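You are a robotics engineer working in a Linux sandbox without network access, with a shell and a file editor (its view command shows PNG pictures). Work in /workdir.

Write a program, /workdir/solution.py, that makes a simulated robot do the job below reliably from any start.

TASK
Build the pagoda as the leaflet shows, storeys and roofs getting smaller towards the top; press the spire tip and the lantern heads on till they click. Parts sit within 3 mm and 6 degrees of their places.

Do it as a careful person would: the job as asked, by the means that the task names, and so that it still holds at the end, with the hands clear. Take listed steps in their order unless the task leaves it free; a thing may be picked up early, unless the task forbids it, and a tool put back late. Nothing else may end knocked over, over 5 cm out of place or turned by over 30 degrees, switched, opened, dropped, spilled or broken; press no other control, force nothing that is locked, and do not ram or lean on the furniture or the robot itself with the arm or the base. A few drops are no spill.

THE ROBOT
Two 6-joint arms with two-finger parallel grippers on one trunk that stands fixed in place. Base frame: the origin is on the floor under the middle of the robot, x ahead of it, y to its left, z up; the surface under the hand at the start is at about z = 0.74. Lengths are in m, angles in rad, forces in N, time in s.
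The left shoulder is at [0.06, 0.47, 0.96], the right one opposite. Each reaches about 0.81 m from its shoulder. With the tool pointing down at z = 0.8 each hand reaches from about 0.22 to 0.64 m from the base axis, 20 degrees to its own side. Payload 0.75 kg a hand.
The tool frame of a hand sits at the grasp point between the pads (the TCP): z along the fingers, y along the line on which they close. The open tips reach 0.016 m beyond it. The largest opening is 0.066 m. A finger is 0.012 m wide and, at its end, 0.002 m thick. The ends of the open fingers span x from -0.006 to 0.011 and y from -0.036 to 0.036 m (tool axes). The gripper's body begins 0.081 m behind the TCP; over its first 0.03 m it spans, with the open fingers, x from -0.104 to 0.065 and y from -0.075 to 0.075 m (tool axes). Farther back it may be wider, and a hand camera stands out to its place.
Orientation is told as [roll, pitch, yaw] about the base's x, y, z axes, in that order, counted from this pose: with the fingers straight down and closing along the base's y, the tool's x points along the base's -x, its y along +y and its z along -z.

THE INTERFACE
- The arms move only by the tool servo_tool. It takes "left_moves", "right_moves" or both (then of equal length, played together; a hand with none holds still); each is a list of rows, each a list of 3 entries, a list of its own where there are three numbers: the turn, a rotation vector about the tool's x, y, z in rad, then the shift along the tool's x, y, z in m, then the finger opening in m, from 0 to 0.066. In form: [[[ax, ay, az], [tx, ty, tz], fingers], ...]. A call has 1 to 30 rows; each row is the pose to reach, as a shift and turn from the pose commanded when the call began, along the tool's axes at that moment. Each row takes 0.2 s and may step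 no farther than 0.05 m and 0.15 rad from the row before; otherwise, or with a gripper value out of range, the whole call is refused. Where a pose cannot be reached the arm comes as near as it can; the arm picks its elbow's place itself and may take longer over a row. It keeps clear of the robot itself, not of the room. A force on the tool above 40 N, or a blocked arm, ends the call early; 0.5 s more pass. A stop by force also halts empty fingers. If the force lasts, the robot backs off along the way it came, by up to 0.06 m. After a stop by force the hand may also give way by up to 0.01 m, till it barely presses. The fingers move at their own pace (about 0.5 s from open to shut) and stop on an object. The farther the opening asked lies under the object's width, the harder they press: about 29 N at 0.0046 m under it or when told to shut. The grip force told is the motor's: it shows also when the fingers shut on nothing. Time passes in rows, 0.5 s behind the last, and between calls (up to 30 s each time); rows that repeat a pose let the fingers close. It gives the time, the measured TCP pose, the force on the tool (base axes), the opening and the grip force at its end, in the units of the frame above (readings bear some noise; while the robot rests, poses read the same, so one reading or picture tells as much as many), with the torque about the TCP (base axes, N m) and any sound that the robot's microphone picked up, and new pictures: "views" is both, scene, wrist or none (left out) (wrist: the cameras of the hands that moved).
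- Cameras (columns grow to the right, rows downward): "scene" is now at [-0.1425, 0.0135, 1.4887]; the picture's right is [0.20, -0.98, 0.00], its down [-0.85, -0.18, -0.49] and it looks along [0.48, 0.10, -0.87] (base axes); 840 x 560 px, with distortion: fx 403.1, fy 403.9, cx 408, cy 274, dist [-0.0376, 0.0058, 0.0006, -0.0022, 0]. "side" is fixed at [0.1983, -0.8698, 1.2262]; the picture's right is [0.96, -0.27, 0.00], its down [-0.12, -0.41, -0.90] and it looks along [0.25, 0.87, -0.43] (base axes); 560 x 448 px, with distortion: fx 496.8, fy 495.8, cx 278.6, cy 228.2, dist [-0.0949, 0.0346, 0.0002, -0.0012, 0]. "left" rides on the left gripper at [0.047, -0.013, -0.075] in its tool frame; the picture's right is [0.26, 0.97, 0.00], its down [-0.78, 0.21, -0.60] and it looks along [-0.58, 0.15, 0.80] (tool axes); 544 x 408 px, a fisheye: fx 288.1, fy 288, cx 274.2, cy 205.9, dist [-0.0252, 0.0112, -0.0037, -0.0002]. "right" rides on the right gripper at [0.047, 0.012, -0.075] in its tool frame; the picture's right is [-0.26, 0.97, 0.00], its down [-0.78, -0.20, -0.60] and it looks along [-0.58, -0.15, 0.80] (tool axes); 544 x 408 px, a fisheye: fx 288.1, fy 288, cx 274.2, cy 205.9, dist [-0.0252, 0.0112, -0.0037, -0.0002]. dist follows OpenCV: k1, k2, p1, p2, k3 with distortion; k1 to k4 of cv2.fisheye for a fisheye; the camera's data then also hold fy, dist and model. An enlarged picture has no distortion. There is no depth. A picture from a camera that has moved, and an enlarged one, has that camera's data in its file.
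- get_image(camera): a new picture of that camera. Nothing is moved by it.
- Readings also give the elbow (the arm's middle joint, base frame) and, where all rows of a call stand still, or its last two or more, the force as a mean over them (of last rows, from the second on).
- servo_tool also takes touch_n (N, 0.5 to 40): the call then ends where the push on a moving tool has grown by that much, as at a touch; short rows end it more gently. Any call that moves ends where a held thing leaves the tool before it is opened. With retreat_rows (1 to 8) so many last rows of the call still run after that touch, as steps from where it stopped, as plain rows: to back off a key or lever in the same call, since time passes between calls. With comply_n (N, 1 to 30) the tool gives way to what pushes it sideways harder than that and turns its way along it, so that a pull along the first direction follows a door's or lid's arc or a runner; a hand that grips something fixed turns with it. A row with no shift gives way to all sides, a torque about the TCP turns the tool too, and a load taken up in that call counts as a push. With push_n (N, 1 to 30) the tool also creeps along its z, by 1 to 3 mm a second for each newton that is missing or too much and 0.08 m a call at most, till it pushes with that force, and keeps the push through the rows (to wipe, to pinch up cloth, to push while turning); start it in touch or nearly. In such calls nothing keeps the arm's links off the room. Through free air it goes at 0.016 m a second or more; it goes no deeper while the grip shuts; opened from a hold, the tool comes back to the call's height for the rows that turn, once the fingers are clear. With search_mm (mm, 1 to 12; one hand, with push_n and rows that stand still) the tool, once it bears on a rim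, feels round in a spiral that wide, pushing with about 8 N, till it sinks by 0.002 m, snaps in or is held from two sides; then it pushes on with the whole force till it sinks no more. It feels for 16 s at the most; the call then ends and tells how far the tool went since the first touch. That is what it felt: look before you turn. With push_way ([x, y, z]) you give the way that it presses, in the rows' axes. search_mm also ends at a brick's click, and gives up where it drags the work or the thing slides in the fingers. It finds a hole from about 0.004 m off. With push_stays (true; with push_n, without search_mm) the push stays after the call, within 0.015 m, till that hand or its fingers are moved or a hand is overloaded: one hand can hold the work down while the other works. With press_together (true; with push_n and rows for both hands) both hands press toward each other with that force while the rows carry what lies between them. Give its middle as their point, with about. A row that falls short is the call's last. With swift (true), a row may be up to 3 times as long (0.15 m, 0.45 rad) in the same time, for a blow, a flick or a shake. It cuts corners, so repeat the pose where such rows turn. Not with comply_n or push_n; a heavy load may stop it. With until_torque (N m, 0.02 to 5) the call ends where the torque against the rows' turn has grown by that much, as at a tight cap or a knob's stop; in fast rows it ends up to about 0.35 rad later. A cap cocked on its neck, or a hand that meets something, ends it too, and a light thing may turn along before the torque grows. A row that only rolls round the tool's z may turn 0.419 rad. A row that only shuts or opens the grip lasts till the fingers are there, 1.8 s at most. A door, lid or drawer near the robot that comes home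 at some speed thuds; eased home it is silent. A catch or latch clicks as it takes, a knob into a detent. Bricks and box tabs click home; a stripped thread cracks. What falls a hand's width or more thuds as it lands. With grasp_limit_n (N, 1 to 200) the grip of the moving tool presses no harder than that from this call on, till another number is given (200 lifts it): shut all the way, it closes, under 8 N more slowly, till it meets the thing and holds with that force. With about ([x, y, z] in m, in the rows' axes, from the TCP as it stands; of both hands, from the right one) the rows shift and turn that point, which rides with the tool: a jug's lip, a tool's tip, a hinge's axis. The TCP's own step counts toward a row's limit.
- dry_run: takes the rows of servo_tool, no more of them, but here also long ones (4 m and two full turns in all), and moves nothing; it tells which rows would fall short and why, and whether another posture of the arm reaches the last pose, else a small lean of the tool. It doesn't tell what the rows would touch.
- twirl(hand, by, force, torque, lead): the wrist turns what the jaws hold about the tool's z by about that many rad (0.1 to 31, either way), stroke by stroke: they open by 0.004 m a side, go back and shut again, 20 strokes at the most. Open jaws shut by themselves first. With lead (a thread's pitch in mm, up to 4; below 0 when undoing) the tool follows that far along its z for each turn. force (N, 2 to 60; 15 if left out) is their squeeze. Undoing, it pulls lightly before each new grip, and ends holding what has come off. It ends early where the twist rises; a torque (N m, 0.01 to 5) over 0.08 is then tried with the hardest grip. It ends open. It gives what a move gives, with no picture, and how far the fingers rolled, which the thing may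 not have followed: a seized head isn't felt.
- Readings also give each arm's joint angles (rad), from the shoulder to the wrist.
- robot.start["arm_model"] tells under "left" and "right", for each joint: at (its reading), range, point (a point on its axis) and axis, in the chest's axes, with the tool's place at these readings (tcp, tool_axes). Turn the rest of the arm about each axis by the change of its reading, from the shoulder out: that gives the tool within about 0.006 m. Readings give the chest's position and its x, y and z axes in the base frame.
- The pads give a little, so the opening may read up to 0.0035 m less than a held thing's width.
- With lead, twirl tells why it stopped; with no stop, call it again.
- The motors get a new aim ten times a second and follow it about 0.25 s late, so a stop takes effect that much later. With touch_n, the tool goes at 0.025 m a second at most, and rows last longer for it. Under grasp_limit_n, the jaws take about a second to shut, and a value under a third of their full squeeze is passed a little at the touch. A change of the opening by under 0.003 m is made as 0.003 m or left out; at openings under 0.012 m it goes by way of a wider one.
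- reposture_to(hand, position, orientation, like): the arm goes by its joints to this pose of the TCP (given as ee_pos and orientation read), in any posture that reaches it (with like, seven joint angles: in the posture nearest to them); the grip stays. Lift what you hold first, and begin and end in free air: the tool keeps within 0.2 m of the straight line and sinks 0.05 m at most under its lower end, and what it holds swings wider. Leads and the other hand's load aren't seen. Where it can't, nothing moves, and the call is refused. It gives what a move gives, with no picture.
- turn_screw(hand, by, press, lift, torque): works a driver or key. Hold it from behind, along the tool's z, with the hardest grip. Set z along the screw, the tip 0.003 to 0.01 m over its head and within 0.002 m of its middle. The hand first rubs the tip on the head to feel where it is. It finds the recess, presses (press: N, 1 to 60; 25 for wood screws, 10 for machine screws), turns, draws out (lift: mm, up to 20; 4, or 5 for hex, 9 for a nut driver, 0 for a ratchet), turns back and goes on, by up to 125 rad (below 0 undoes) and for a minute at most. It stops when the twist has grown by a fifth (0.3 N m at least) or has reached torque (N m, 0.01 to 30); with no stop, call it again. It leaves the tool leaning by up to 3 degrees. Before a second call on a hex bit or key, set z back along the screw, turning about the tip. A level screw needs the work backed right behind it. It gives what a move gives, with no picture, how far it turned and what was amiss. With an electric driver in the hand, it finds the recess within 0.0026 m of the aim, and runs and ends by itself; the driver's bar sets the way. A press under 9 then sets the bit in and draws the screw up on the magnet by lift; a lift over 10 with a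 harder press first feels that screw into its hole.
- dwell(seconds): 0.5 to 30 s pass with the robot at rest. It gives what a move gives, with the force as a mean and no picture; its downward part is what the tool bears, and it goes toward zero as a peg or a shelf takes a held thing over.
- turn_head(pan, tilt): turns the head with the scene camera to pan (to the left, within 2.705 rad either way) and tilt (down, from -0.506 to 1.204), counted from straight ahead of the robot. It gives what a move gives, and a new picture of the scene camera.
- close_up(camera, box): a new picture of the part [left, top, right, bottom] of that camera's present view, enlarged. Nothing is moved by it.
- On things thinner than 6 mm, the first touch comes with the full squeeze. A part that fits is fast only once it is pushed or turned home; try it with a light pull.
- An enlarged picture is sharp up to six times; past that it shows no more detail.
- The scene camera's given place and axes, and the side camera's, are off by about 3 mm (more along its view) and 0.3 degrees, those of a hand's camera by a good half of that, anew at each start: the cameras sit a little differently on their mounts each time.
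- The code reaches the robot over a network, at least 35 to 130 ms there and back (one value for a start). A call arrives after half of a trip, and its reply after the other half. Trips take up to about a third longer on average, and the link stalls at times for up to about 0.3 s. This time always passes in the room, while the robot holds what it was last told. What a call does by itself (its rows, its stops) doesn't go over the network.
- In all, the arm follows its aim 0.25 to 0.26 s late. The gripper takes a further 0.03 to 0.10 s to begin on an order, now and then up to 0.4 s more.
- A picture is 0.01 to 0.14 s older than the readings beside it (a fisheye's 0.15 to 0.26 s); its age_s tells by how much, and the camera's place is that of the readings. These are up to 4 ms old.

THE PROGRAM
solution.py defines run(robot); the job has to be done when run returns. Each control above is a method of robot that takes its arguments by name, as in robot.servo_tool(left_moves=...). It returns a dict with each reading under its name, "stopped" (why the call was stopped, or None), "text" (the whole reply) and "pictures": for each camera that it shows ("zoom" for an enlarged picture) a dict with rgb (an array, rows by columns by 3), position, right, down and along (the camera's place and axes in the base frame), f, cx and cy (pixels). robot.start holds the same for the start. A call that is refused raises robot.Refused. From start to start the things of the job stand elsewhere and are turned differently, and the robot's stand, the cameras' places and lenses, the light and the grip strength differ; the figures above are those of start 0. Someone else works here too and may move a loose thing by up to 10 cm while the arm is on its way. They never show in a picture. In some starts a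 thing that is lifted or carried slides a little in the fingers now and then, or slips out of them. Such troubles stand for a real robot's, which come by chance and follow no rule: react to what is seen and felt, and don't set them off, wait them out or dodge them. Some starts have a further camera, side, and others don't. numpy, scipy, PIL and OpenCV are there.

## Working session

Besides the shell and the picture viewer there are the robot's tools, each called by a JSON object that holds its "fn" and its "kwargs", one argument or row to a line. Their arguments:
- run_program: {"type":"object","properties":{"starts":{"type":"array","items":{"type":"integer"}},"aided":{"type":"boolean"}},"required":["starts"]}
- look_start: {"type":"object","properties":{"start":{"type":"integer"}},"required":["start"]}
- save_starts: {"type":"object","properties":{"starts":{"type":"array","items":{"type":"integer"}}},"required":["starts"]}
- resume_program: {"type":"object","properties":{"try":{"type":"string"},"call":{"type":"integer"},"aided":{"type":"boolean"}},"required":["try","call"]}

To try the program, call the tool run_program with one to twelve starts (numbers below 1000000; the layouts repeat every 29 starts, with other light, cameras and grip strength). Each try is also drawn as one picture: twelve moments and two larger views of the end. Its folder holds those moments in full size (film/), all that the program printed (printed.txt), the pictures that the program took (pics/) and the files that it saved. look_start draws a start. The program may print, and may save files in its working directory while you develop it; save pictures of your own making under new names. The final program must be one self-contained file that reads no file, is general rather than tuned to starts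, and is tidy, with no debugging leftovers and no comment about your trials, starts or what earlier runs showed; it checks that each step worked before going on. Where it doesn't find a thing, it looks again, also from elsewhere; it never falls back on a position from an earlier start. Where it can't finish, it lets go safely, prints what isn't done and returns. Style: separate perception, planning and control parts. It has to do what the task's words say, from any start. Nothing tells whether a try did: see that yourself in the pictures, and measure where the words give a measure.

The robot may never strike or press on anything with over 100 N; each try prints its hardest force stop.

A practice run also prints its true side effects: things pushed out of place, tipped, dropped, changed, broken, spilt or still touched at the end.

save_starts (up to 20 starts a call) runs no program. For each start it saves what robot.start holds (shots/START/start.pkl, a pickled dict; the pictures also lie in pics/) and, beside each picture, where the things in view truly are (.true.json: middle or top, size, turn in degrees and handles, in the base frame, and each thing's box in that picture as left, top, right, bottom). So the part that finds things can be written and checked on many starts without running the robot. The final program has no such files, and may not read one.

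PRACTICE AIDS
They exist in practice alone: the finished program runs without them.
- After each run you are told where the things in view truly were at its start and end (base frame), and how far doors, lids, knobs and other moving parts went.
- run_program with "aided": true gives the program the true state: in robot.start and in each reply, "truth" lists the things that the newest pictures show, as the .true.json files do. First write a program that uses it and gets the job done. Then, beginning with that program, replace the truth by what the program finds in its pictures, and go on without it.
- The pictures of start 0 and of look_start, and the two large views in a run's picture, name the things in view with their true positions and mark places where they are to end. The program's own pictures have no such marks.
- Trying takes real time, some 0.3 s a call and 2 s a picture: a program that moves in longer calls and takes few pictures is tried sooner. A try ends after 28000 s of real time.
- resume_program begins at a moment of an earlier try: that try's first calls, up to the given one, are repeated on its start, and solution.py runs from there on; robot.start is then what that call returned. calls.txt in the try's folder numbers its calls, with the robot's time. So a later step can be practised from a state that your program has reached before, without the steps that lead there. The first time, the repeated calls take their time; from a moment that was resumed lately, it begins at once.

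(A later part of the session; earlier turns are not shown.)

```bash
cd /workdir; cat src/s2_perception.py
```

```text
# ======================================================================================================
# Perception
# ======================================================================================================

TABLE = 0.74
# Hues as (log red/green, log green/blue) against the base's stone platform, with their tolerances.
HUES = {"stone": (0, -0.01, 0.07, 0.06), "grass": (-0.11, 0.29, 0.07, 0.09), "tray": (0.04, 0.10, 0.06, 0.05),
        "slate": (-0.04, -0.10, 0.08, 0.09), "red": (1.0, 0.55, 0.28, 0.35), "gold": (0.18, 0.8, 0.17, 0.3),
        "paper": (0, -0.05, 0.08, 0.08), "wood": (0.175, 0.172, 0.06, 0.06)}


def given_pose(picture):
    u, _, v = np.linalg.svd(np.stack([picture["right"], picture["down"], picture["along"]], 1))
    pose = shift(*picture["position"])
    pose[:3, :3] = u @ v
    return pose


def mosaic(tiles):
    """Joins enlarged pictures of one camera into one picture."""
    f = np.mean([tile["f"] for tile in tiles])
    starts = np.array([[-tile["cx"], -tile["cy"]] for tile in tiles]) * [[f / tile["f"]] for tile in tiles]
    ends = starts + [np.array(tile["rgb"].shape[1::-1]) * f / tile["f"] for tile in tiles]
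    origin, size = starts.min(0), tuple(int(n) for n in ends.max(0) - starts.min(0))
    total, weight = np.zeros(size[::-1] + (3,), np.float32), np.zeros(size[::-1], np.float32)
    for tile, start in zip(tiles, starts):
        warp = np.c_[np.eye(2) * f / tile["f"], start - origin]
        fade = np.outer(*[np.minimum(np.arange(n), np.arange(n)[::-1]) for n in tile["rgb"].shape[:2]])
        total += cv2.warpAffine((tile["rgb"] * fade[..., None]).astype(np.float32), warp, size)
        weight += cv2.warpAffine(fade.astype(np.float32), warp, size)
    return dict(tiles[0], rgb=total / (weight[..., None] + 1e-3), f=f, fy=f, cx=-origin[0], cy=-origin[1])


def lookup(image, pixels):
    pixels = pixels.astype(np.float32)
    return cv2.remap(image, pixels[..., 0], pixels[..., 1], cv2.INTER_LINEAR, borderMode=cv2.BORDER_REPLICATE)


class View:
    """A picture with its lens. All poses that meet a view are given in its camera's axes."""

    def __init__(self, camera, picture):
        self.camera, self.rgb = camera, picture["rgb"].astype(np.float32)
        self.focal = np.array([picture["f"], picture.get("fy", picture["f"])])
        self.middle = np.array([picture["cx"], picture["cy"]])
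        self.dist, self.fisheye = picture.get("dist"), picture.get("model") == "fisheye"
        self.size = np.array(self.rgb.shape[1::-1])
        self.image = cv2.GaussianBlur(np.sqrt(self.rgb + 10), (0, 0), 0.7)
        self.glare = (cv2.GaussianBlur(self.rgb.min(2), (0, 0), 2) > 240).astype(np.uint8)
        self._grain = {}

    def pixels(self, points):
        flat, depth, k = points[..., :2], np.maximum(points[..., 2:], 1e-4), self.dist
        if self.fisheye:
            off = norm(flat, axis=-1, keepdims=True) + 1e-12
            angle = np.arctan2(off, depth)
            flat = flat / off * angle * np.polyval([k[3], k[2], k[1], k[0], 1], angle ** 2)
        else:
            flat = flat / depth
            if k is not None:
                r2, skew = (flat ** 2).sum(-1, keepdims=True), np.array([k[3], k[2]])
                flat = flat * (np.polyval([k[4], k[1], k[0], 1], r2) + 2 * (flat @ skew)[..., None]) + r2 * skew
        return self.middle + self.focal * flat

    def shows(self, points, border=5):
        pixels = self.pixels(points)
        return ((pixels > border) & (pixels < self.size - border)).all(-1) & (
            points[..., 2] > 0.55 * norm(points, axis=-1))

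    def grain(self, blur):
        """Edge direction as a doubled angle, scaled by how distinct the edge is, and blurred."""
        level = int(np.clip(round(np.log2(blur + 1e-9)), 0, 4))
        if not self._grain:
            gx, gy = cv2.Sobel(self.image, -1, 1, 0) / 8, cv2.Sobel(self.image, -1, 0, 1) / 8
            xx, yy, xy = ((a * b) @ np.ones(3, np.float32) for a, b in ((gx, gx), (gy, gy), (gx, gy)))
            self._grain[0] = np.dstack([xx - yy, 2 * xy]) / (xx + yy + 0.15 ** 2)[..., None]
        if level not in self._grain:
            self._grain[level] = cv2.GaussianBlur(self._grain[0], (0, 0), 0.7 * 2 ** level)
        return self._grain[level]

    def hues(self):
        return -np.diff(np.log(cv2.GaussianBlur(self.rgb, (0, 0), 1.0) + 4), axis=2)


class Outline:
    """The visible edge samples of a shape at a pose: their pixels, normals, and motion per step of the pose."""

    def __init__(self, view, shape, pose, screens):
        eye = invert(pose)[:3, 3]
        points, tangents = shape.outline(eye)
        keep = ~shape.hides(eye, points)
        self.total = keep.sum()
        seen = apply(pose, points)
        keep &= view.shows(seen) & (lookup(view.glare, view.pixels(seen)[None])[0] == 0)
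        for other, other_pose, grow in screens:
            there = invert(other_pose) @ pose
            keep[keep] = ~other.hides(spot(there, eye), apply(there, points[keep]), grow)
        keep &= norm(np.cross(seen, tangents @ pose[:3, :3].T), axis=1) > 0.15 * norm(seen, axis=1)
        self.points, seen = points[keep], seen[keep]
        self.pixels = view.pixels(seen)
        slide = np.stack([view.pixels(seen + pose[:3, k] * 1e-5) - self.pixels for k in range(3)], -1) / 1e-5
        self.motion = np.concatenate([slide, np.cross(self.points[:, None], slide)], -1)
        along = np.einsum("nij,nj->ni", slide, tangents[keep])
        self.normals = along[:, ::-1] * [-1, 1] / norm(along, axis=1, keepdims=True)
        self.scale = view.focal[0] / norm(seen, axis=1)

    def __len__(self):
        return len(self.points)

    def support(self, view, pixels, blur):
        """How well edges of the picture run through these places of the samples, from -1 to 1."""
        x, y = self.normals.T
        return (lookup(view.grain(blur), pixels) * np.c_[x * x - y * y, 2 * x * y].astype(np.float32)).sum(-1)

    def nearby_edges(self, view, reach):
        """Offsets along the normals and strengths of the four strongest edges near each sample."""
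        steps = np.arange(-reach - 1.5, reach + 1.6, 0.5)
        across = self.pixels[:, None] + steps[:, None] * self.normals[:, None]
        sideways = self.normals[:, None, ::-1] * [-1, 1]
        profile = sum(lookup(view.image, across + k * sideways) for k in (-2, -1, 0, 1, 2)) / 5
        slope = norm(profile[:, 4:] - profile[:, :-4], axis=2) / 2
        before, here, after = slope[:, :-2], slope[:, 1:-1], slope[:, 2:]
        strength = np.where((here > before) & (here >= after), here, 0)
        offset = steps[3:-3] + 0.25 * (before - after) / np.minimum(before - 2 * here + after, -1e-6)
        best = np.argsort(-strength, 1)[:, :4]
        return np.take_along_axis(offset, best, 1), np.take_along_axis(strength, best, 1)


@dataclass
class Match:
    pose: np.ndarray
    information: np.ndarray
    support: float
    visible: float
    count: int
    surprise: float

    @property
    def evidence(self):
        return (self.support - 0.35) * self.count


def guesses(view, shape, pose, cov, screens, keep, count=1500):
    """The most promising poses near a pose, each with its support and its accuracy in pixels."""
    outline = Outline(view, shape, pose, screens)
    if len(outline) < 10:
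        return []
    draws = np.random.default_rng(0).standard_normal((count, 6)) * np.linspace(0, 1, count)[:, None] ** 0.15
    steps = 1.3 * draws @ np.linalg.cholesky(cov + 1e-14 * np.eye(6)).T
    moved = (steps @ outline.motion.reshape(-1, 6).T).reshape(count, -1, 2)
    across = (moved * outline.normals).sum(-1)
    blur = max(1.0, 0.13 * across.std())
    scores = outline.support(view, outline.pixels + moved, blur).mean(1) - 0.002 * (draws ** 2).sum(1)
    found = []
    while len(found) < keep and scores.max() > -1:
        best = scores.argmax()
        found.append((scores[best], pose @ twist(steps[best]), blur))
        scores[((across - across[best]) ** 2).mean(1) < (2 * blur) ** 2] = -1
    return found


def refine(view, shape, pose, prior, cov, screens, blur):
    """Pulls the shape's edges onto those of the picture, from coarse to fine."""
    stiffness = np.linalg.inv(cov + 1e-14 * np.eye(6))
    for width in (2 * blur + 1, 1.2 * blur + 0.5, 0.6 * blur + 0.5, 0.2 * blur + 0.7, 0.7):
        outline = Outline(view, shape, pose, screens)
        if len(outline) < 10:
            return None
        width = np.maximum(width, 0.1 * MM * outline.scale)
        offset, strength = outline.nearby_edges(view, np.ceil(2.5 * width.max()))
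        slope = np.einsum("ni,nij->nj", outline.normals, outline.motion)
        error, step = untwist(invert(prior) @ pose), np.zeros(6)
        for _ in range(4):
            miss = offset - (slope @ step)[:, None]
            belief = strength ** 2 / (strength ** 2 + 0.06) * np.exp(-(miss / width[:, None]) ** 2 / 2)
            weight = belief / (belief.sum(1, keepdims=True) + 0.15) / (2 * width[:, None]) ** 2
            information = slope.T @ (slope * weight.sum(1, keepdims=True))
            step += np.linalg.solve(information + stiffness,
                                    slope.T @ (weight * miss).sum(1) - stiffness @ (error + step))
        pose = pose @ twist(step)
    support = outline.support(view, (outline.pixels + outline.motion @ step)[None], 1).mean()
    return Match(pose, information, support, len(outline) / outline.total, len(outline),
                 (error + step) @ stiffness @ (error + step))


def best_match(view, shape, prior, cov, screens, tries=4):
    matches = [refine(view, shape, pose, prior, cov, screens, blur)
               for _, pose, blur in guesses(view, shape, prior, cov, screens, tries)]
    return max(filter(None, matches), key=lambda match: match.support - 0.004 * match.surprise, default=None)


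def upside_down(view, width, pose):
    """Whether the door that a storey at this pose shows has its white lintel below."""
    face = max(pose @ spin(2, np.arange(4) * np.pi / 2), key=lambda each: each[:3, 1] @ each[:3, 3])
    door = np.array([[[x * width, -width / 2, z * MM] for x in (-0.05, 0, 0.05)] for z in range(3, 22)])
    light = lookup(view.rgb, view.pixels(apply(face, door)))[..., 1].mean(1)
    return light[-6:].max() < min(0.6 * light[:6].max(), 2.2 * np.median(light))


class Belief:
    """A Kalman filter over a tree of poses: arms, cameras and things, each given relative to its parent.

    The six states of an arm are the errors of its joint readings; all other nodes have a small step as state.
    """

    def __init__(self):
        self.parent, self.local, self.slot = {}, {}, {}
        self.readings, self.offsets = {}, {}
        self.cov = np.zeros((0, 0))

    def put(self, name, parent, local, cov):
        """Sets a node anew, independent of all others."""
        if name not in self.slot:
            self.slot[name] = slice(len(self.cov), len(self.cov) + 6)
            self.cov = np.pad(self.cov, (0, 6))
        self.parent[name], self.local[name], slot = parent, local, self.slot[name]
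        self.cov[slot], self.cov[:, slot] = 0, 0
        self.cov[slot, slot] = cov

    def saved(self):
        return dict(self.local), {side: offsets.copy() for side, offsets in self.offsets.items()}, self.cov.copy()

    def restore(self, saved):
        self.local, self.offsets, self.cov = saved

    def read_joints(self, side, q):
        self.readings[side] = q
        self.local[f"{side} arm"] = forward(side, q + self.offsets.setdefault(side, np.zeros(6)))

    def pose(self, name):
        return np.eye(4) if name is None else self.pose(self.parent[name]) @ self.local[name]

    def _jacobian(self, name):
        if name is None:
            return np.zeros((6, len(self.cov)))
        jacobian = adjoint(invert(self.local[name])) @ self._jacobian(self.parent[name])
        jacobian[:, self.slot[name]] = np.eye(6)
        if name.endswith(" arm"):
            side = name.split()[0]
            jacobian[:, self.slot[name]] = np.kron(np.eye(2), self.local[name][:3, :3].T) @ arm_jacobian(
                side, self.readings[side] + self.offsets[side])
        return jacobian

    def relative(self, origin, name):
        """The pose of one node in the axes of another, and how it depends on the states."""
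        pose = invert(self.pose(origin)) @ self.pose(name)
        return pose, self._jacobian(name) - adjoint(invert(pose)) @ self._jacobian(origin)

    def uncertainty(self, origin, name):
        jacobian = self.relative(origin, name)[1]
        return jacobian @ self.cov @ jacobian.T

    def loosen(self, name, cov):
        self.cov[self.slot[name], self.slot[name]] += cov

    def fade(self, name, share, cov):
        """Lets a node return towards the identity, and its covariance towards cov."""
        self.local[name] = twist(share * untwist(self.local[name]))
        self.cov[self.slot[name]] *= share
        self.cov[:, self.slot[name]] *= share
        self.loosen(name, (1 - share ** 2) * cov)

    def attach(self, name, parent):
        """Hands a node over to another parent without moving it."""
        self.local[name], jacobian = self.relative(parent, name)
        self.parent[name] = parent
        self.cov[self.slot[name]] = jacobian @ self.cov
        self.cov[:, self.slot[name]] = self.cov @ jacobian.T

    def absorb(self, jacobian, prior_cov, step, information):
        """Takes in a look at one relative pose, which moved it by step and added that information."""
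        gain = self.cov @ jacobian.T @ np.linalg.inv(prior_cov)
        learnt = prior_cov - np.linalg.inv(np.linalg.inv(prior_cov) + information)
        self.cov -= gain @ learnt @ gain.T
        self.cov = (self.cov + self.cov.T) / 2
        change = gain @ step
        for name, slot in self.slot.items():
            if name.endswith(" arm"):
                side = name.split()[0]
                self.offsets[side] += change[slot]
                self.read_joints(side, self.readings[side])
            else:
                self.local[name] = self.local[name] @ twist(change[slot])

    def constrain(self, origin, name, pose, cov):
        """Takes in that a node is at this pose relative to another, within cov."""
        now, jacobian = self.relative(origin, name)
        prior_cov = jacobian @ self.cov @ jacobian.T + 1e-12 * np.eye(6)
        step = prior_cov @ np.linalg.solve(prior_cov + cov, untwist(invert(now) @ pose))
        self.absorb(jacobian, prior_cov, step, np.linalg.inv(cov))


def peaks(places, scores, spacing, count):
    """The best places, no two of them nearer than a spacing."""
    found = []
    while len(scores) and len(found) < count:
        found.append(places[scores.argmax()])
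        apart = norm(places - found[-1], axis=1) > spacing
        places, scores = places[apart], scores[apart]
    return found


def likeness(hues, colours, leeway):
    """For each pixel, how much it looks like one of these materials."""
    return np.max([np.exp(-(((hues - HUES[name][:2]) / HUES[name][2:] / leeway) ** 2).sum(-1) / 2)
                   for name in colours], 0)
```

```bash
cd /workdir; cat src/s3_world.py
```

```text
FIXTURES = ("leaflet", "roof tray", "parts tray")
# Things are searched for in this order, each group among what the groups before it leave unexplained.
SEARCH_ORDER = (("base",), ("leaflet",), ("roof tray", "parts tray"), tuple(f"roof {n}" for n in range(1, 6)),
                tuple(f"storey {n}" for n in range(1, 6)), ("spire", "ring 1", "ring 2", "ring 3", "tip"),
                ("stairs", "head 1", "head 2", "post 1", "post 2"))
WORK_AREA = np.array([[0.15, -0.8], [1.0, 1.1]])
SHARP = 1.5 / MM  # pixels per metre from which small parts show well
JOINT_ERROR = np.diag((np.array([0.7, 0.7, 0.9, 1.5, 2.0, 4.5]) * DEG) ** 2)
TOOL_ERROR = spread(1.2, 1.2, 1.2, 0.3, 0.3, 0.3)
PINCH, FINGERTIPS = np.array([[3.6, 0, 11], [3.6, 0, 15.5]]) * MM
FOREARM_SHAPE = Shape().solid(rectangle(90, 90, -30), rectangle(90, 90, 330))


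def kind_of(name):
    return KINDS.get(name) or KINDS[name.rsplit(" ", 1)[0]]


class World:
    """What is known of the arms, the cameras and the things on the table, and how pictures change it."""

    def __init__(self, cameras):
        self.belief = Belief()
        self.things, self.seated, self.mirages, self.table = set(), set(), [], WORK_AREA
        self.opening, self.hands, self.last_seen_from = {}, {}, {}
        self.belief.put("scene", None, np.eye(4), spread(3, 3, 4, 0.3, 0.3, 0.3))
        for side, (tool, camera) in cameras.items():
            self.belief.put(f"{side} arm", None, tool, JOINT_ERROR)
            self.belief.put(f"{side} hand", f"{side} arm", np.eye(4), TOOL_ERROR)
            self.belief.put(side, f"{side} hand", invert(tool) @ camera, spread(1.2, 1.2, 2, 0.15, 0.15, 0.15))
            self.last_seen_from[side] = tool
        self.pose = self.belief.pose

    def read_arm(self, side, q, opening):
        self.belief.read_joints(side, q)
        if abs(opening - self.opening.get(side, -1)) > 0.2 * MM:
            self.opening[side], self.hands[side] = opening, hand_shape(opening)

    def joints(self, side):
        return inverse(side, self.pose(f"{side} hand"))

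    def age_arms(self):
        """What is known of a hand's error holds only near the posture it was learnt in."""
        for side in SIDES:
            tool = forward(side, self.belief.readings[side])
            way = untwist(invert(self.last_seen_from[side]) @ tool)
            distance = norm(way[:3]) + 0.1 * norm(way[3:])
            if distance > 0.3 * MM:
                self.belief.fade(f"{side} hand", np.exp(-(distance / 0.25) ** 2 / 2 - 0.003), TOOL_ERROR)
                self.last_seen_from[side] = tool

    def held(self, side):
        return next((name for name in self.things if self.belief.parent[name] == f"{side} hand"), None)

    def mounted(self, name):
        return name in self.things and self.belief.parent[name] == "base"

    def loose(self, name):
        return name in self.things and self.belief.parent[name] is None

    def dismiss(self, name):
        """A close look hasn't shown a thing, so what the head camera sees at that place may be a mirage."""
        self.things.remove(name)
        self.mirages.append((kind_of(name), spot(self.pose(name), kind_of(name).shape.centre)))

    def grasp(self, side, name, grip):
        """The fingers have closed on a part: it is now between their middles and square to them."""
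        hand = f"{side} hand"
        self.belief.attach(name, hand)
        off = untwist(invert(grip @ shift(*PINCH)) @ invert(self.belief.local[name]) @ shift(*PINCH))
        centred = invert(grip @ shift(*PINCH) @ twist(off * [1, 0, 1, 0, 1, 0]) @ shift(*-PINCH))
        self.belief.loosen(name, self.in_hand(name, 0.3, 3, 0.3, 3, 1, 3))
        self.belief.constrain(hand, name, centred, self.in_hand(name, 30, 0.25, 30, 0.7, 30, 0.5))

    def in_hand(self, name, *deviations):
        """Covariance of a held part from deviations in the tool's axes, about the fingertips."""
        carry = adjoint(invert(self.belief.local[name]) @ shift(*PINCH))
        return carry @ spread(*deviations) @ carry.T

    def on_floor(self, name, *deviations):
        """Covariance of a part from deviations in the base's axes."""
        carry = adjoint(invert(self.pose(name)) @ shift(*self.pose(name)[:3, 3]))
        return carry @ spread(*deviations) @ carry.T

    def rest_on_floor(self, name):
        """A part that was let go has sunk into its nearest rest."""
        pose, kind = self.pose(name), kind_of(name)
        rest = max(kind.rests, key=lambda each: -abs(each[2, 2] - pose[2, 2]))
        if abs(rest[2, 2]) < 0.9:
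            pose = pose @ spin(2, np.arctan2(-pose[2, 1], -pose[2, 0]))
        self.belief.put(name, None, self.grounded(kind, pose, rest), kind.looseness(rest, 8))

    def grounded(self, kind, pose, rest):
        """The pose near this one in which a thing has this rest on the floor."""
        footing = pose @ invert(rest)
        height = self.floor(footing[None, :2, 3])[0] if kind.shape.radius < 0.1 else TABLE
        return shift(*footing[:2, 3], height) @ spin(2, np.arctan2(footing[1, 0], footing[0, 0])) @ rest

    def seat(self, name, support, pose):
        """A part stands in its seat, which is at this pose, and may lean within its play."""
        seat, play = invert(self.pose(support)) @ pose, kind_of(name).play
        self.belief.put(name, "base", invert(self.pose("base")) @ pose, spread(5, 5, 5, 8, 8, 5))
        self.belief.constrain(support, name, seat, spread(0.3, 0.3, 0.4, play, play, 1))
        self.belief.loosen("base", spread(0.3, 0.3, 0, 0, 0, 0.2))
        self.seated.add(name)

    def relocate_base(self, view):
        """Searches for a base that was moved; what stands on it has gone along."""
        carried = {name for name in self.things if self.mounted(name)}
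        self.things -= carried | {"base"}
        self.detect(view, ["base"])
        self.things |= carried | {"base"}

    def floor(self, places):
        """Height of the table, a tray or the base at places (x, y)."""
        points = np.c_[places, np.zeros(len(places))]
        height = np.full(len(places), TABLE)
        for name, half, y, z in (("roof tray", (170, 135), 0, 6), ("parts tray", (160, 130), 0, 6),
                                 ("base", (83, 88), 0, 14), ("base", (42, 42), 25, 30)):
            if name in self.things:
                local = apply(invert(self.pose(name)), points + TABLE * UP)[:, :2] / MM - [0, y]
                height[(abs(local) < half).all(1)] = TABLE + z * MM
        return height

    def screens(self, view, point, radius, skip=()):
        """The shapes that may hide a ball given in the camera's axes, with their poses and margins."""
        to_camera = invert(self.pose(view.camera))
        found = [(kind_of(name).shape, to_camera @ self.pose(name), -0.8 * MM)
                 for name in sorted(self.things) if name not in skip]
        for side in SIDES:
            own = side == view.camera
            found.append((self.hands[side], to_camera @ self.pose(f"{side} hand"), (0.5 if own else 2.5) * MM))
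            found += [] if own else [(FOREARM_SHAPE, to_camera @ frame, 0.0)
                                     for frame in links(side, self.joints(side))[1:3]]
        near = []
        for shape, pose, grow in found:
            centre = spot(pose, shape.centre)
            along = np.clip(centre @ point / (point @ point), 0, 1)
            if norm(centre - along * point) < shape.radius + radius:
                near.append((shape, pose, grow))
        return near

    @contextlib.contextmanager
    def imagining(self, side, tool):
        """For a moment, believes the hand to be elsewhere."""
        real = self.belief.local[f"{side} arm"]
        self.belief.local[f"{side} arm"] = tool @ invert(self.belief.local[f"{side} hand"])
        yield
        self.belief.local[f"{side} arm"] = real

    @contextlib.contextmanager
    def without(self, names):
        """For a moment, believes these things to be gone."""
        real = self.things
        self.things = real - set(names)
        yield
        self.things = real

    def outline(self, view, name):
        shape, pose = kind_of(name).shape, invert(self.pose(view.camera)) @ self.pose(name)
        return Outline(view, shape, pose, self.screens(view, spot(pose, shape.centre), shape.radius, [name]))

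    def calibrate(self, view):
        """Finds where a hand's camera sits, from the open fingers in its picture."""
        side = view.camera
        pose, jacobian = self.belief.relative(side, f"{side} hand")
        cov = jacobian @ self.belief.cov @ jacobian.T + spread(0.15, 0.15, 0.15, 0.03, 0.03, 0.03)
        match = best_match(view, self.hands[side], pose, cov, [])
        if match and match.support > 0.25:
            self.belief.absorb(jacobian, cov, untwist(invert(pose) @ match.pose), match.information)

    def match(self, view, name, doubt=0.0):
        """Looks for a thing near where it is believed to be; doubt widens the search.

        The thinner a thing is, the less its size in the picture is trusted to tell its distance.
        """
        shape = kind_of(name).shape
        pose, jacobian = self.belief.relative(view.camera, name)
        depth = np.r_[spot(pose, shape.centre) @ pose[:3, :3] * 0.08 * MM / shape.corners[:, 0].max(), 0, 0, 0]
        cov = (jacobian @ self.belief.cov @ jacobian.T + spread(0.12, 0.12, 0.12, 0.1, 0.1, 0.1)
               + np.outer(depth, depth) + doubt)
        screens = self.screens(view, spot(pose, shape.centre), shape.radius, [name])
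        return best_match(view, shape, pose, cov, screens), pose, jacobian, cov

    def doubt(self, name):
        """Which node has moved if a thing was nudged or has slid in the fingers, and the covariance of that."""
        node = "base" if name in self.seated else name
        parent, wobble = self.belief.parent[node], min(kind_of(node).wobble, 0.5)
        if parent is None:
            return node, self.on_floor(node, 4, 4, 0.3, wobble, wobble, 5)
        return node, self.on_floor(node, 3, 3, 2, 6, 6, 2) if parent == "base" else self.in_hand(node, 3, 0.5, 3, 2, 8, 1)

    def observe(self, view, name, least=None, doubtful=False):
        """Updates the belief from one thing in a picture. Returns the match, or None if it isn't convincing.

        A doubtful thing is also looked for farther off; only a clear fit may move the base that way.
        """
        self.age_arms()
        least = least or kind_of(name).faintest
        match, pose, jacobian, cov = self.match(view, name)
        if doubtful:
            node, doubt = self.doubt(name)
            carry = jacobian[:, self.belief.slot[node]]
            wider = self.match(view, name, carry @ doubt @ carry.T)
            found, needed = wider[0], max(least, match.support + 0.08 if match else 0)
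            if found and found.support > needed and (node != "base" or found.count > 40 and found.support > 0.55):
                self.belief.loosen(node, doubt)
                match, pose, jacobian, cov = wider
        if match is None or match.support < least or match.surprise > 60:
            return None
        self.belief.absorb(jacobian, cov, untwist(invert(pose) @ match.pose), match.information)
        return match

    def update(self, view, doubtful=()):
        """Observes the things that a picture should show. Returns those it shows, and those plainly missing.

        A false fit of the first thing would spoil all others, so a poor outcome is tried anew with another first.
        """
        self.age_arms()
        outlines = {name: self.outline(view, name) for name in sorted(self.things)}
        weights = {name: len(outline) * min(outline.scale.mean() / SHARP, 1) ** 3
                   for name, outline in outlines.items() if len(outline) >= 12}
        names, best = sorted(weights, key=lambda name: -weights[name]), (-np.inf, self.belief.saved(), {})
        for first in names[:4]:
            before = self.belief.saved()
            matches = {name: self.observe(view, name, doubtful=name in doubtful)
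                       for name in dict.fromkeys([first, *names])}
            quality = sum(weights[name] * match.support for name, match in matches.items() if match)
            if quality > 1.02 * best[0]:
                best = quality, self.belief.saved(), matches
            self.belief.restore(before)
            if quality > 0.7 * sum(weights.values()):
                break
        self.belief.restore(best[1])
        seen = {name for name, match in best[2].items() if match}
        return seen, {name for name in set(names) - seen if outlines[name].scale.mean() > 0.75 * SHARP
                      and len(outlines[name]) > max(25, 0.6 * outlines[name].total)}

    def suppose(self, view, name, pose):
        """Tries whether a thing that has gone stands on the base at about this pose."""
        self.belief.put(name, "base", invert(self.pose("base")) @ pose, spread(2, 2, 3, 5, 5, 3))
        if self.observe(view, name, 0.6):
            self.things.add(name)
        return name in self.things

    def reconsider(self, view, name, steepest=180):
        """Tries whether a thing lies quite differently about the same middle, and tells if that fits better."""
        kind, parent, now = kind_of(name), self.belief.parent[name], self.match(view, name)[0]
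        with self.without([name]):
            match = self.tumbled(view, kind, spot(self.pose(name), kind.shape.centre), steepest, parent is None)
        if match is None or match.visible < 0.5 or match.support < 0.55:
            return False
        if now and (match.support < now.support + 0.1 or match.evidence < 1.15 * now.evidence):
            return False
        self.enter(view, name, parent, self.pose(view.camera) @ match.pose, kind.about_middle(3, 4))
        return True

    def enter(self, view, name, parent, pose, cov):
        """Takes in a thing that a picture shows at about this pose."""
        kind = kind_of(name)
        if name.startswith("storey") and upside_down(view, kind.width, invert(self.pose(view.camera)) @ pose):
            flip = shift(*2 * kind.shape.centre) @ UPSIDE_DOWN
            pose, cov = pose @ flip, adjoint(flip) @ cov @ adjoint(flip).T
        self.belief.put(name, parent, invert(self.pose(parent)) @ pose, cov)
        self.things.add(name)
        self.observe(view, name, 0.2)

    def floor_grid(self, view, step, height=0.0):
        """A grid of places over the table, where the picture shows them, and whether it does."""
        places = np.stack(np.meshgrid(*[np.arange(a, b, step) for a, b in self.table.T]), -1)
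        points = np.c_[places.reshape(-1, 2), self.floor(places.reshape(-1, 2)) + height]
        seen = apply(invert(self.pose(view.camera)), points).reshape(*places.shape[:2], 3)
        return places, view.pixels(seen), view.shows(seen)

    def find_table(self, view):
        """The table is the largest patch of the colour that prevails in front of the robot."""
        places, pixels, shown = self.floor_grid(view, 0.005)
        hues, light = lookup(view.hues(), pixels), lookup(view.rgb, pixels).mean(-1)
        near = shown & (abs(places - [0.5, 0.15]) < [0.18, 0.55]).all(-1) & (light > 40)
        samples = hues[near][::20]
        wood = samples[(norm(samples[:, None] - samples, axis=-1) < 0.09).sum(1).argmax()]
        alike = shown & (norm(hues - wood, axis=-1) < 0.16)
        alike &= light > 0.55 * np.median(light[alike])
        labels = cv2.connectedComponents(cv2.morphologyEx(alike.astype(np.uint8), cv2.MORPH_OPEN, np.ones((3, 3))))[1]
        top = labels == np.bincount(labels[labels > 0]).argmax()
        xs, ys = places[0, top.sum(0) > 0.1 * top.sum(0).max(), 0], places[top.sum(1) > 0.1 * top.sum(1).max(), 0, 1]
        self.table = np.array([[xs.min(), ys.min()], [xs.max(), ys.max()]])

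    def colour_cast(self, view, hues, free):
        """How the hues of this picture differ from the nominal ones, judged by the bare table and trays."""
        places, pixels, shown = self.floor_grid(view, 0.01)
        shown &= lookup(free, pixels) > 0
        raised = self.floor(places[shown]) > TABLE
        casts = lookup(hues, pixels)[shown] - np.where(raised[:, None], HUES["tray"][:2], HUES["wood"][:2])
        casts = casts[::1 + len(casts) // 600]
        agreeing = norm(casts[:, None] - casts, axis=-1) < 0.07
        return casts[agreeing[agreeing.sum(1).argmax()]].mean(0) if len(casts) else np.zeros(2)

    def colour_seeds(self, view, kind, like, free, count):
        """Places on the floor where the picture has a patch of the kind's colour that nothing known explains."""
        radius = kind.shape.radius
        height = spot(kind.rests[0], kind.shape.centre)[2]
        places, pixels, shown = self.floor_grid(view, np.clip(radius / 5, 0.003, 0.02), height)
        if not shown.any():
            return []
        distance = np.median(norm(np.c_[places[shown], np.full(shown.sum(), TABLE)] - self.pose(view.camera)[:3, 3],
                                  axis=1))
        width = 0.4 * radius * view.focal[0] / distance
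        shrink = max(1.0, width / 4)
        small = cv2.resize(np.dstack([like, free]), None, fx=1 / shrink, fy=1 / shrink, interpolation=cv2.INTER_AREA)
        near, around = (lookup(cv2.GaussianBlur(small, (0, 0), k * width / shrink), pixels / shrink) for k in (1, 3))
        score = shown * (near[..., 0] - (radius < 0.04) * near[..., 1] * around[..., 0] / (around[..., 1] + 0.01))
        return peaks(places[score > 0.03], score[score > 0.03], 0.75 * radius, count)

    def edge_seeds(self, view, kind, rests, free, count):
        """Places on the floor where the picture has unexplained edges like those the kind would have there."""
        to_camera, height = invert(self.pose(view.camera)), self.pose(view.camera)[2, 3] - TABLE
        places, pixels, shown = self.floor_grid(view, 0.002, spot(kind.rests[0], kind.shape.centre)[2])
        width = 1 + int(0.8 * kind.shape.radius * view.focal[0] / height)
        busy = lookup(cv2.blur(norm(view.grain(0), axis=2) * free, (width, width)) * free, pixels)[shown]
        busiest = np.argsort(-busy)[:min(30000, len(busy) // 3)]
        places, pixels = places[shown][busiest], pixels[shown][busiest]
        blocks, scores = places // (0.13 * height) @ [1, 1000], np.zeros(len(places))
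        for block in np.unique(blocks):
            members = np.nonzero(blocks == block)[0]
            middle = members[norm(places[members] - places[members].mean(0), axis=1).argmin()]
            footing = to_camera @ shift(*places[middle], self.floor(places[None, middle])[0])
            for attitude in np.vstack([kind.headings(rest) @ rest for rest in rests]):
                outline = Outline(view, kind.shape, footing @ attitude, [])
                if len(outline) >= 10:
                    moved = outline.pixels + (pixels[members] - pixels[middle])[:, None]
                    support = outline.support(view, moved, 1.2 * MM * outline.scale.mean()) * lookup(free, moved)
                    scores[members] = np.maximum(scores[members], support.mean(1))
        return peaks(places[scores > 0.05], scores[scores > 0.05], 0.75 * kind.shape.radius, count)

    def resting_fits(self, view, kind, seeds, rests, draws):
        """Fits of a kind that rests on the floor at its seeds, as (match, pose, covariance)."""
        shape, to_camera, found = kind.shape, invert(self.pose(view.camera)), []
        for place in seeds:
            footing = self.grounded(kind, shift(*place), np.eye(4))
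            screens = self.screens(view, spot(to_camera @ footing, shape.centre), 1.5 * shape.radius)
            tries = []
            for rest in rests:
                cov = kind.looseness(rest, 0.24 * shape.radius / MM)
                for yaw in kind.headings(rest)[:1 if kind is KINDS["leaflet"] else None]:
                    tries += [(score, pose, blur, rest, cov) for score, pose, blur in
                              guesses(view, shape, to_camera @ footing @ yaw @ rest, cov, screens, 2, draws)]
            for _, pose, blur, rest, cov in sorted(tries, key=lambda entry: -entry[0])[:5]:
                if match := refine(view, shape, pose, pose, cov, screens, blur):
                    found.append((match, self.grounded(kind, invert(to_camera) @ match.pose, rest),
                                  kind.looseness(rest, 8)))
        return found

    def tumbled(self, view, kind, middle, steepest=180, settling=True):
        """The best fit of a kind that lies about a point, tilted any way; None if there is none."""
        shape, size = kind.shape, kind.shape.radius / MM
        place = invert(self.pose(view.camera)) @ shift(*middle)
        screens = self.screens(view, place[:3, 3], 1.5 * shape.radius)
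        tries = [guess for attitude in kind.tumbles(steepest) for guess in guesses(
            view, shape, place @ attitude @ shift(*-shape.centre), kind.about_middle(0.16 * size, 5), screens, 1, 300)]
        matches = [best_match(view, shape, pose, kind.about_middle(0.08 * size, 6), screens, 2)
                   for _, pose, _ in sorted(tries, key=lambda entry: -entry[0])[:16]]
        match = max(filter(None, matches), key=lambda each: each.support * min(1.0, 0.4 + each.visible), default=None)
        if match and settling:
            return best_match(view, shape, self.settled(view, shape, match.pose), kind.about_middle(1, 2), screens, 2)
        return match

    def settled(self, view, shape, pose):
        """A pose in a camera's axes, slid along the line of sight to where the shape rests on something."""
        ray, slides = spot(pose, shape.centre), np.arange(-0.05, 0.05, 0.001)
        poses = np.array([shift(*slide * ray / norm(ray)) @ pose for slide in slides])
        points = apply(self.pose(view.camera) @ poses, np.vstack([shape.corners, shape.points[::3]]))
        gap = np.min([points[..., 2] - TABLE] + [kind_of(name).shape.distance(apply(invert(self.pose(name)), points))
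                                                 for name in self.things], axis=(0, 2))
        return poses[np.argmin(abs(gap) + 0.1 * abs(slides))]

    def unexplained(self, view, names):
        """The pixels over the table that neither these things nor the hands fill."""
        mask = np.zeros(view.size[::-1], np.float32)

        def fill(points, value):
            points = points[view.shows(points, -view.size.max())]
            if len(points) > 2:
                cv2.fillConvexPoly(mask, cv2.convexHull(view.pixels(points).astype(np.int32)), value)

        places = self.floor_grid(view, 0.01)[0].reshape(-1, 2)
        fill(apply(invert(self.pose(view.camera)), np.c_[places, np.full(len(places), TABLE)]), 1)
        shapes = [(kind_of(name).shape, name) for name in names] + [(self.hands[s], f"{s} hand") for s in SIDES]
        for shape, node in shapes:
            for corners in shape.pieces:
                fill(apply(self.belief.relative(view.camera, node)[0], corners), 0)
        return mask

    def overlaps(self, kind, pose):
        """Whether a thing at this pose would stand inside another. Only slim things fit into the trays' holders."""
        core = apply(pose, kind.shape.centre + 0.7 * (kind.shape.corners - kind.shape.centre))
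        core = np.vstack([core, core.mean(0)])
        for name in self.things:
            local = apply(invert(self.pose(name)), core)
            if not name.endswith("tray"):
                if kind_of(name).shape.distance(local).min() < -1.5 * MM:
                    return True
            elif "tray" in kind.colours:
                if norm(local[-1, :2]) < 0.2:
                    return True
            elif name == "parts tray":
                if any(norm(local[-1, :2] / MM - [x, y]) < radius and kind.width / MM > 2 * bore
                       for x, y, radius, bore, _ in HOLDERS):
                    return True
        return False

    def credit(self, view, kind, pose):
        """How far a find is trusted: less for each mirage at its place, and not if it is tiny in a hand's picture."""
        centre = spot(pose, kind.shape.centre)
        if view.camera != "scene":
            return float(kind.shape.radius / norm(centre - self.pose(view.camera)[:3, 3]) > 0.06)
        return 0.8 ** sum(other is kind and norm(place - centre) < 0.012 for other, place in self.mirages)

    def candidates(self, view, kind, like, free, effort, count):
        """Places where a picture may show a thing of a kind, as (score, pose, covariance)."""
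        shape, rests = kind.shape, kind.rests if effort == 2 else kind.rests[:kind.usual]
        core = shape.centre + 0.7 * (shape.outline(np.array([1.0, 0, 0]))[0] - shape.centre)

        def score(match):
            colour = lookup(like, view.pixels(apply(match.pose, core))[None]).mean()
            return match.support * min(1.0, 0.3 + 2 * colour) * min(1.0, 0.4 + match.visible) * (match.visible > 0.4)

        seeds = self.colour_seeds(view, kind, like, free, count)
        if shape.radius < 0.03 and (effort or kind is KINDS["post"]):
            seeds += self.edge_seeds(view, kind, rests, free, count // 2)
        found = [(score(match), pose, cov) for match, pose, cov in
                 self.resting_fits(view, kind, seeds, rests, 3000 if effort == 1 else 1000)]
        if effort == 2 and found and kind.grips is not None:
            middles = [spot(self.grounded(kind, shift(*place), rests[0]), shape.centre) for place in seeds[:2]]
            middles += peaks(np.array([spot(pose, shape.centre) for _, pose, _ in found]),
                             np.array([entry[0] for entry in found]), shape.radius, 3)
            for match in filter(None, (self.tumbled(view, kind, middle) for middle in middles)):
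                found.append((0.85 * score(match), self.pose(view.camera) @ match.pose, kind.about_middle(3, 4)))
        return found

    def detect_group(self, view, hues, missing, effort):
        """Enters the best fits for the missing things of one group; tells whether there was any."""
        free = self.unexplained(view, [name for name in self.things if not name.endswith("tray")
                                       and (name != "base" or effort < 2)])
        balanced, found, before = hues - self.colour_cast(view, hues, free).astype(np.float32), [], len(self.things)
        for kind in dict.fromkeys(map(kind_of, missing)):
            like = likeness(balanced, kind.colours, 1.5 if effort else 1.0).astype(np.float32) * free
            count = (3 if kind.shape.radius > 0.1 else 8 + len(missing)) * (2 if effort else 1)
            found += [(*entry, kind) for entry in self.candidates(view, kind, like, free, effort, count)]
        least = (0.6, 0.55, 0.45)[effort]
        found = [(score * self.credit(view, kind, pose), pose, cov, kind) for score, pose, cov, kind in found]
        for score, pose, cov, kind in sorted(found, key=lambda entry: -entry[0]):
            name = next((name for name in missing if kind_of(name) is kind and name not in self.things), None)
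            if name and score > least and not self.overlaps(kind, pose):
                self.enter(view, name, None, pose, cov)
                if score < 0.7 and kind.grips is not None:
                    self.reconsider(view, name)
                least = max(least, 0.7 * score)
        return len(self.things) > before

    def detect(self, view, wanted):
        """Searches a picture for things. Effort 1 takes colours less strictly; effort 2 also tries all attitudes."""
        hues = view.hues()
        for effort, group in itertools.product(range(3), SEARCH_ORDER):
            while missing := [name for name in group if name in wanted and name not in self.things]:
                if not self.detect_group(view, hues, missing, effort):
                    break
```

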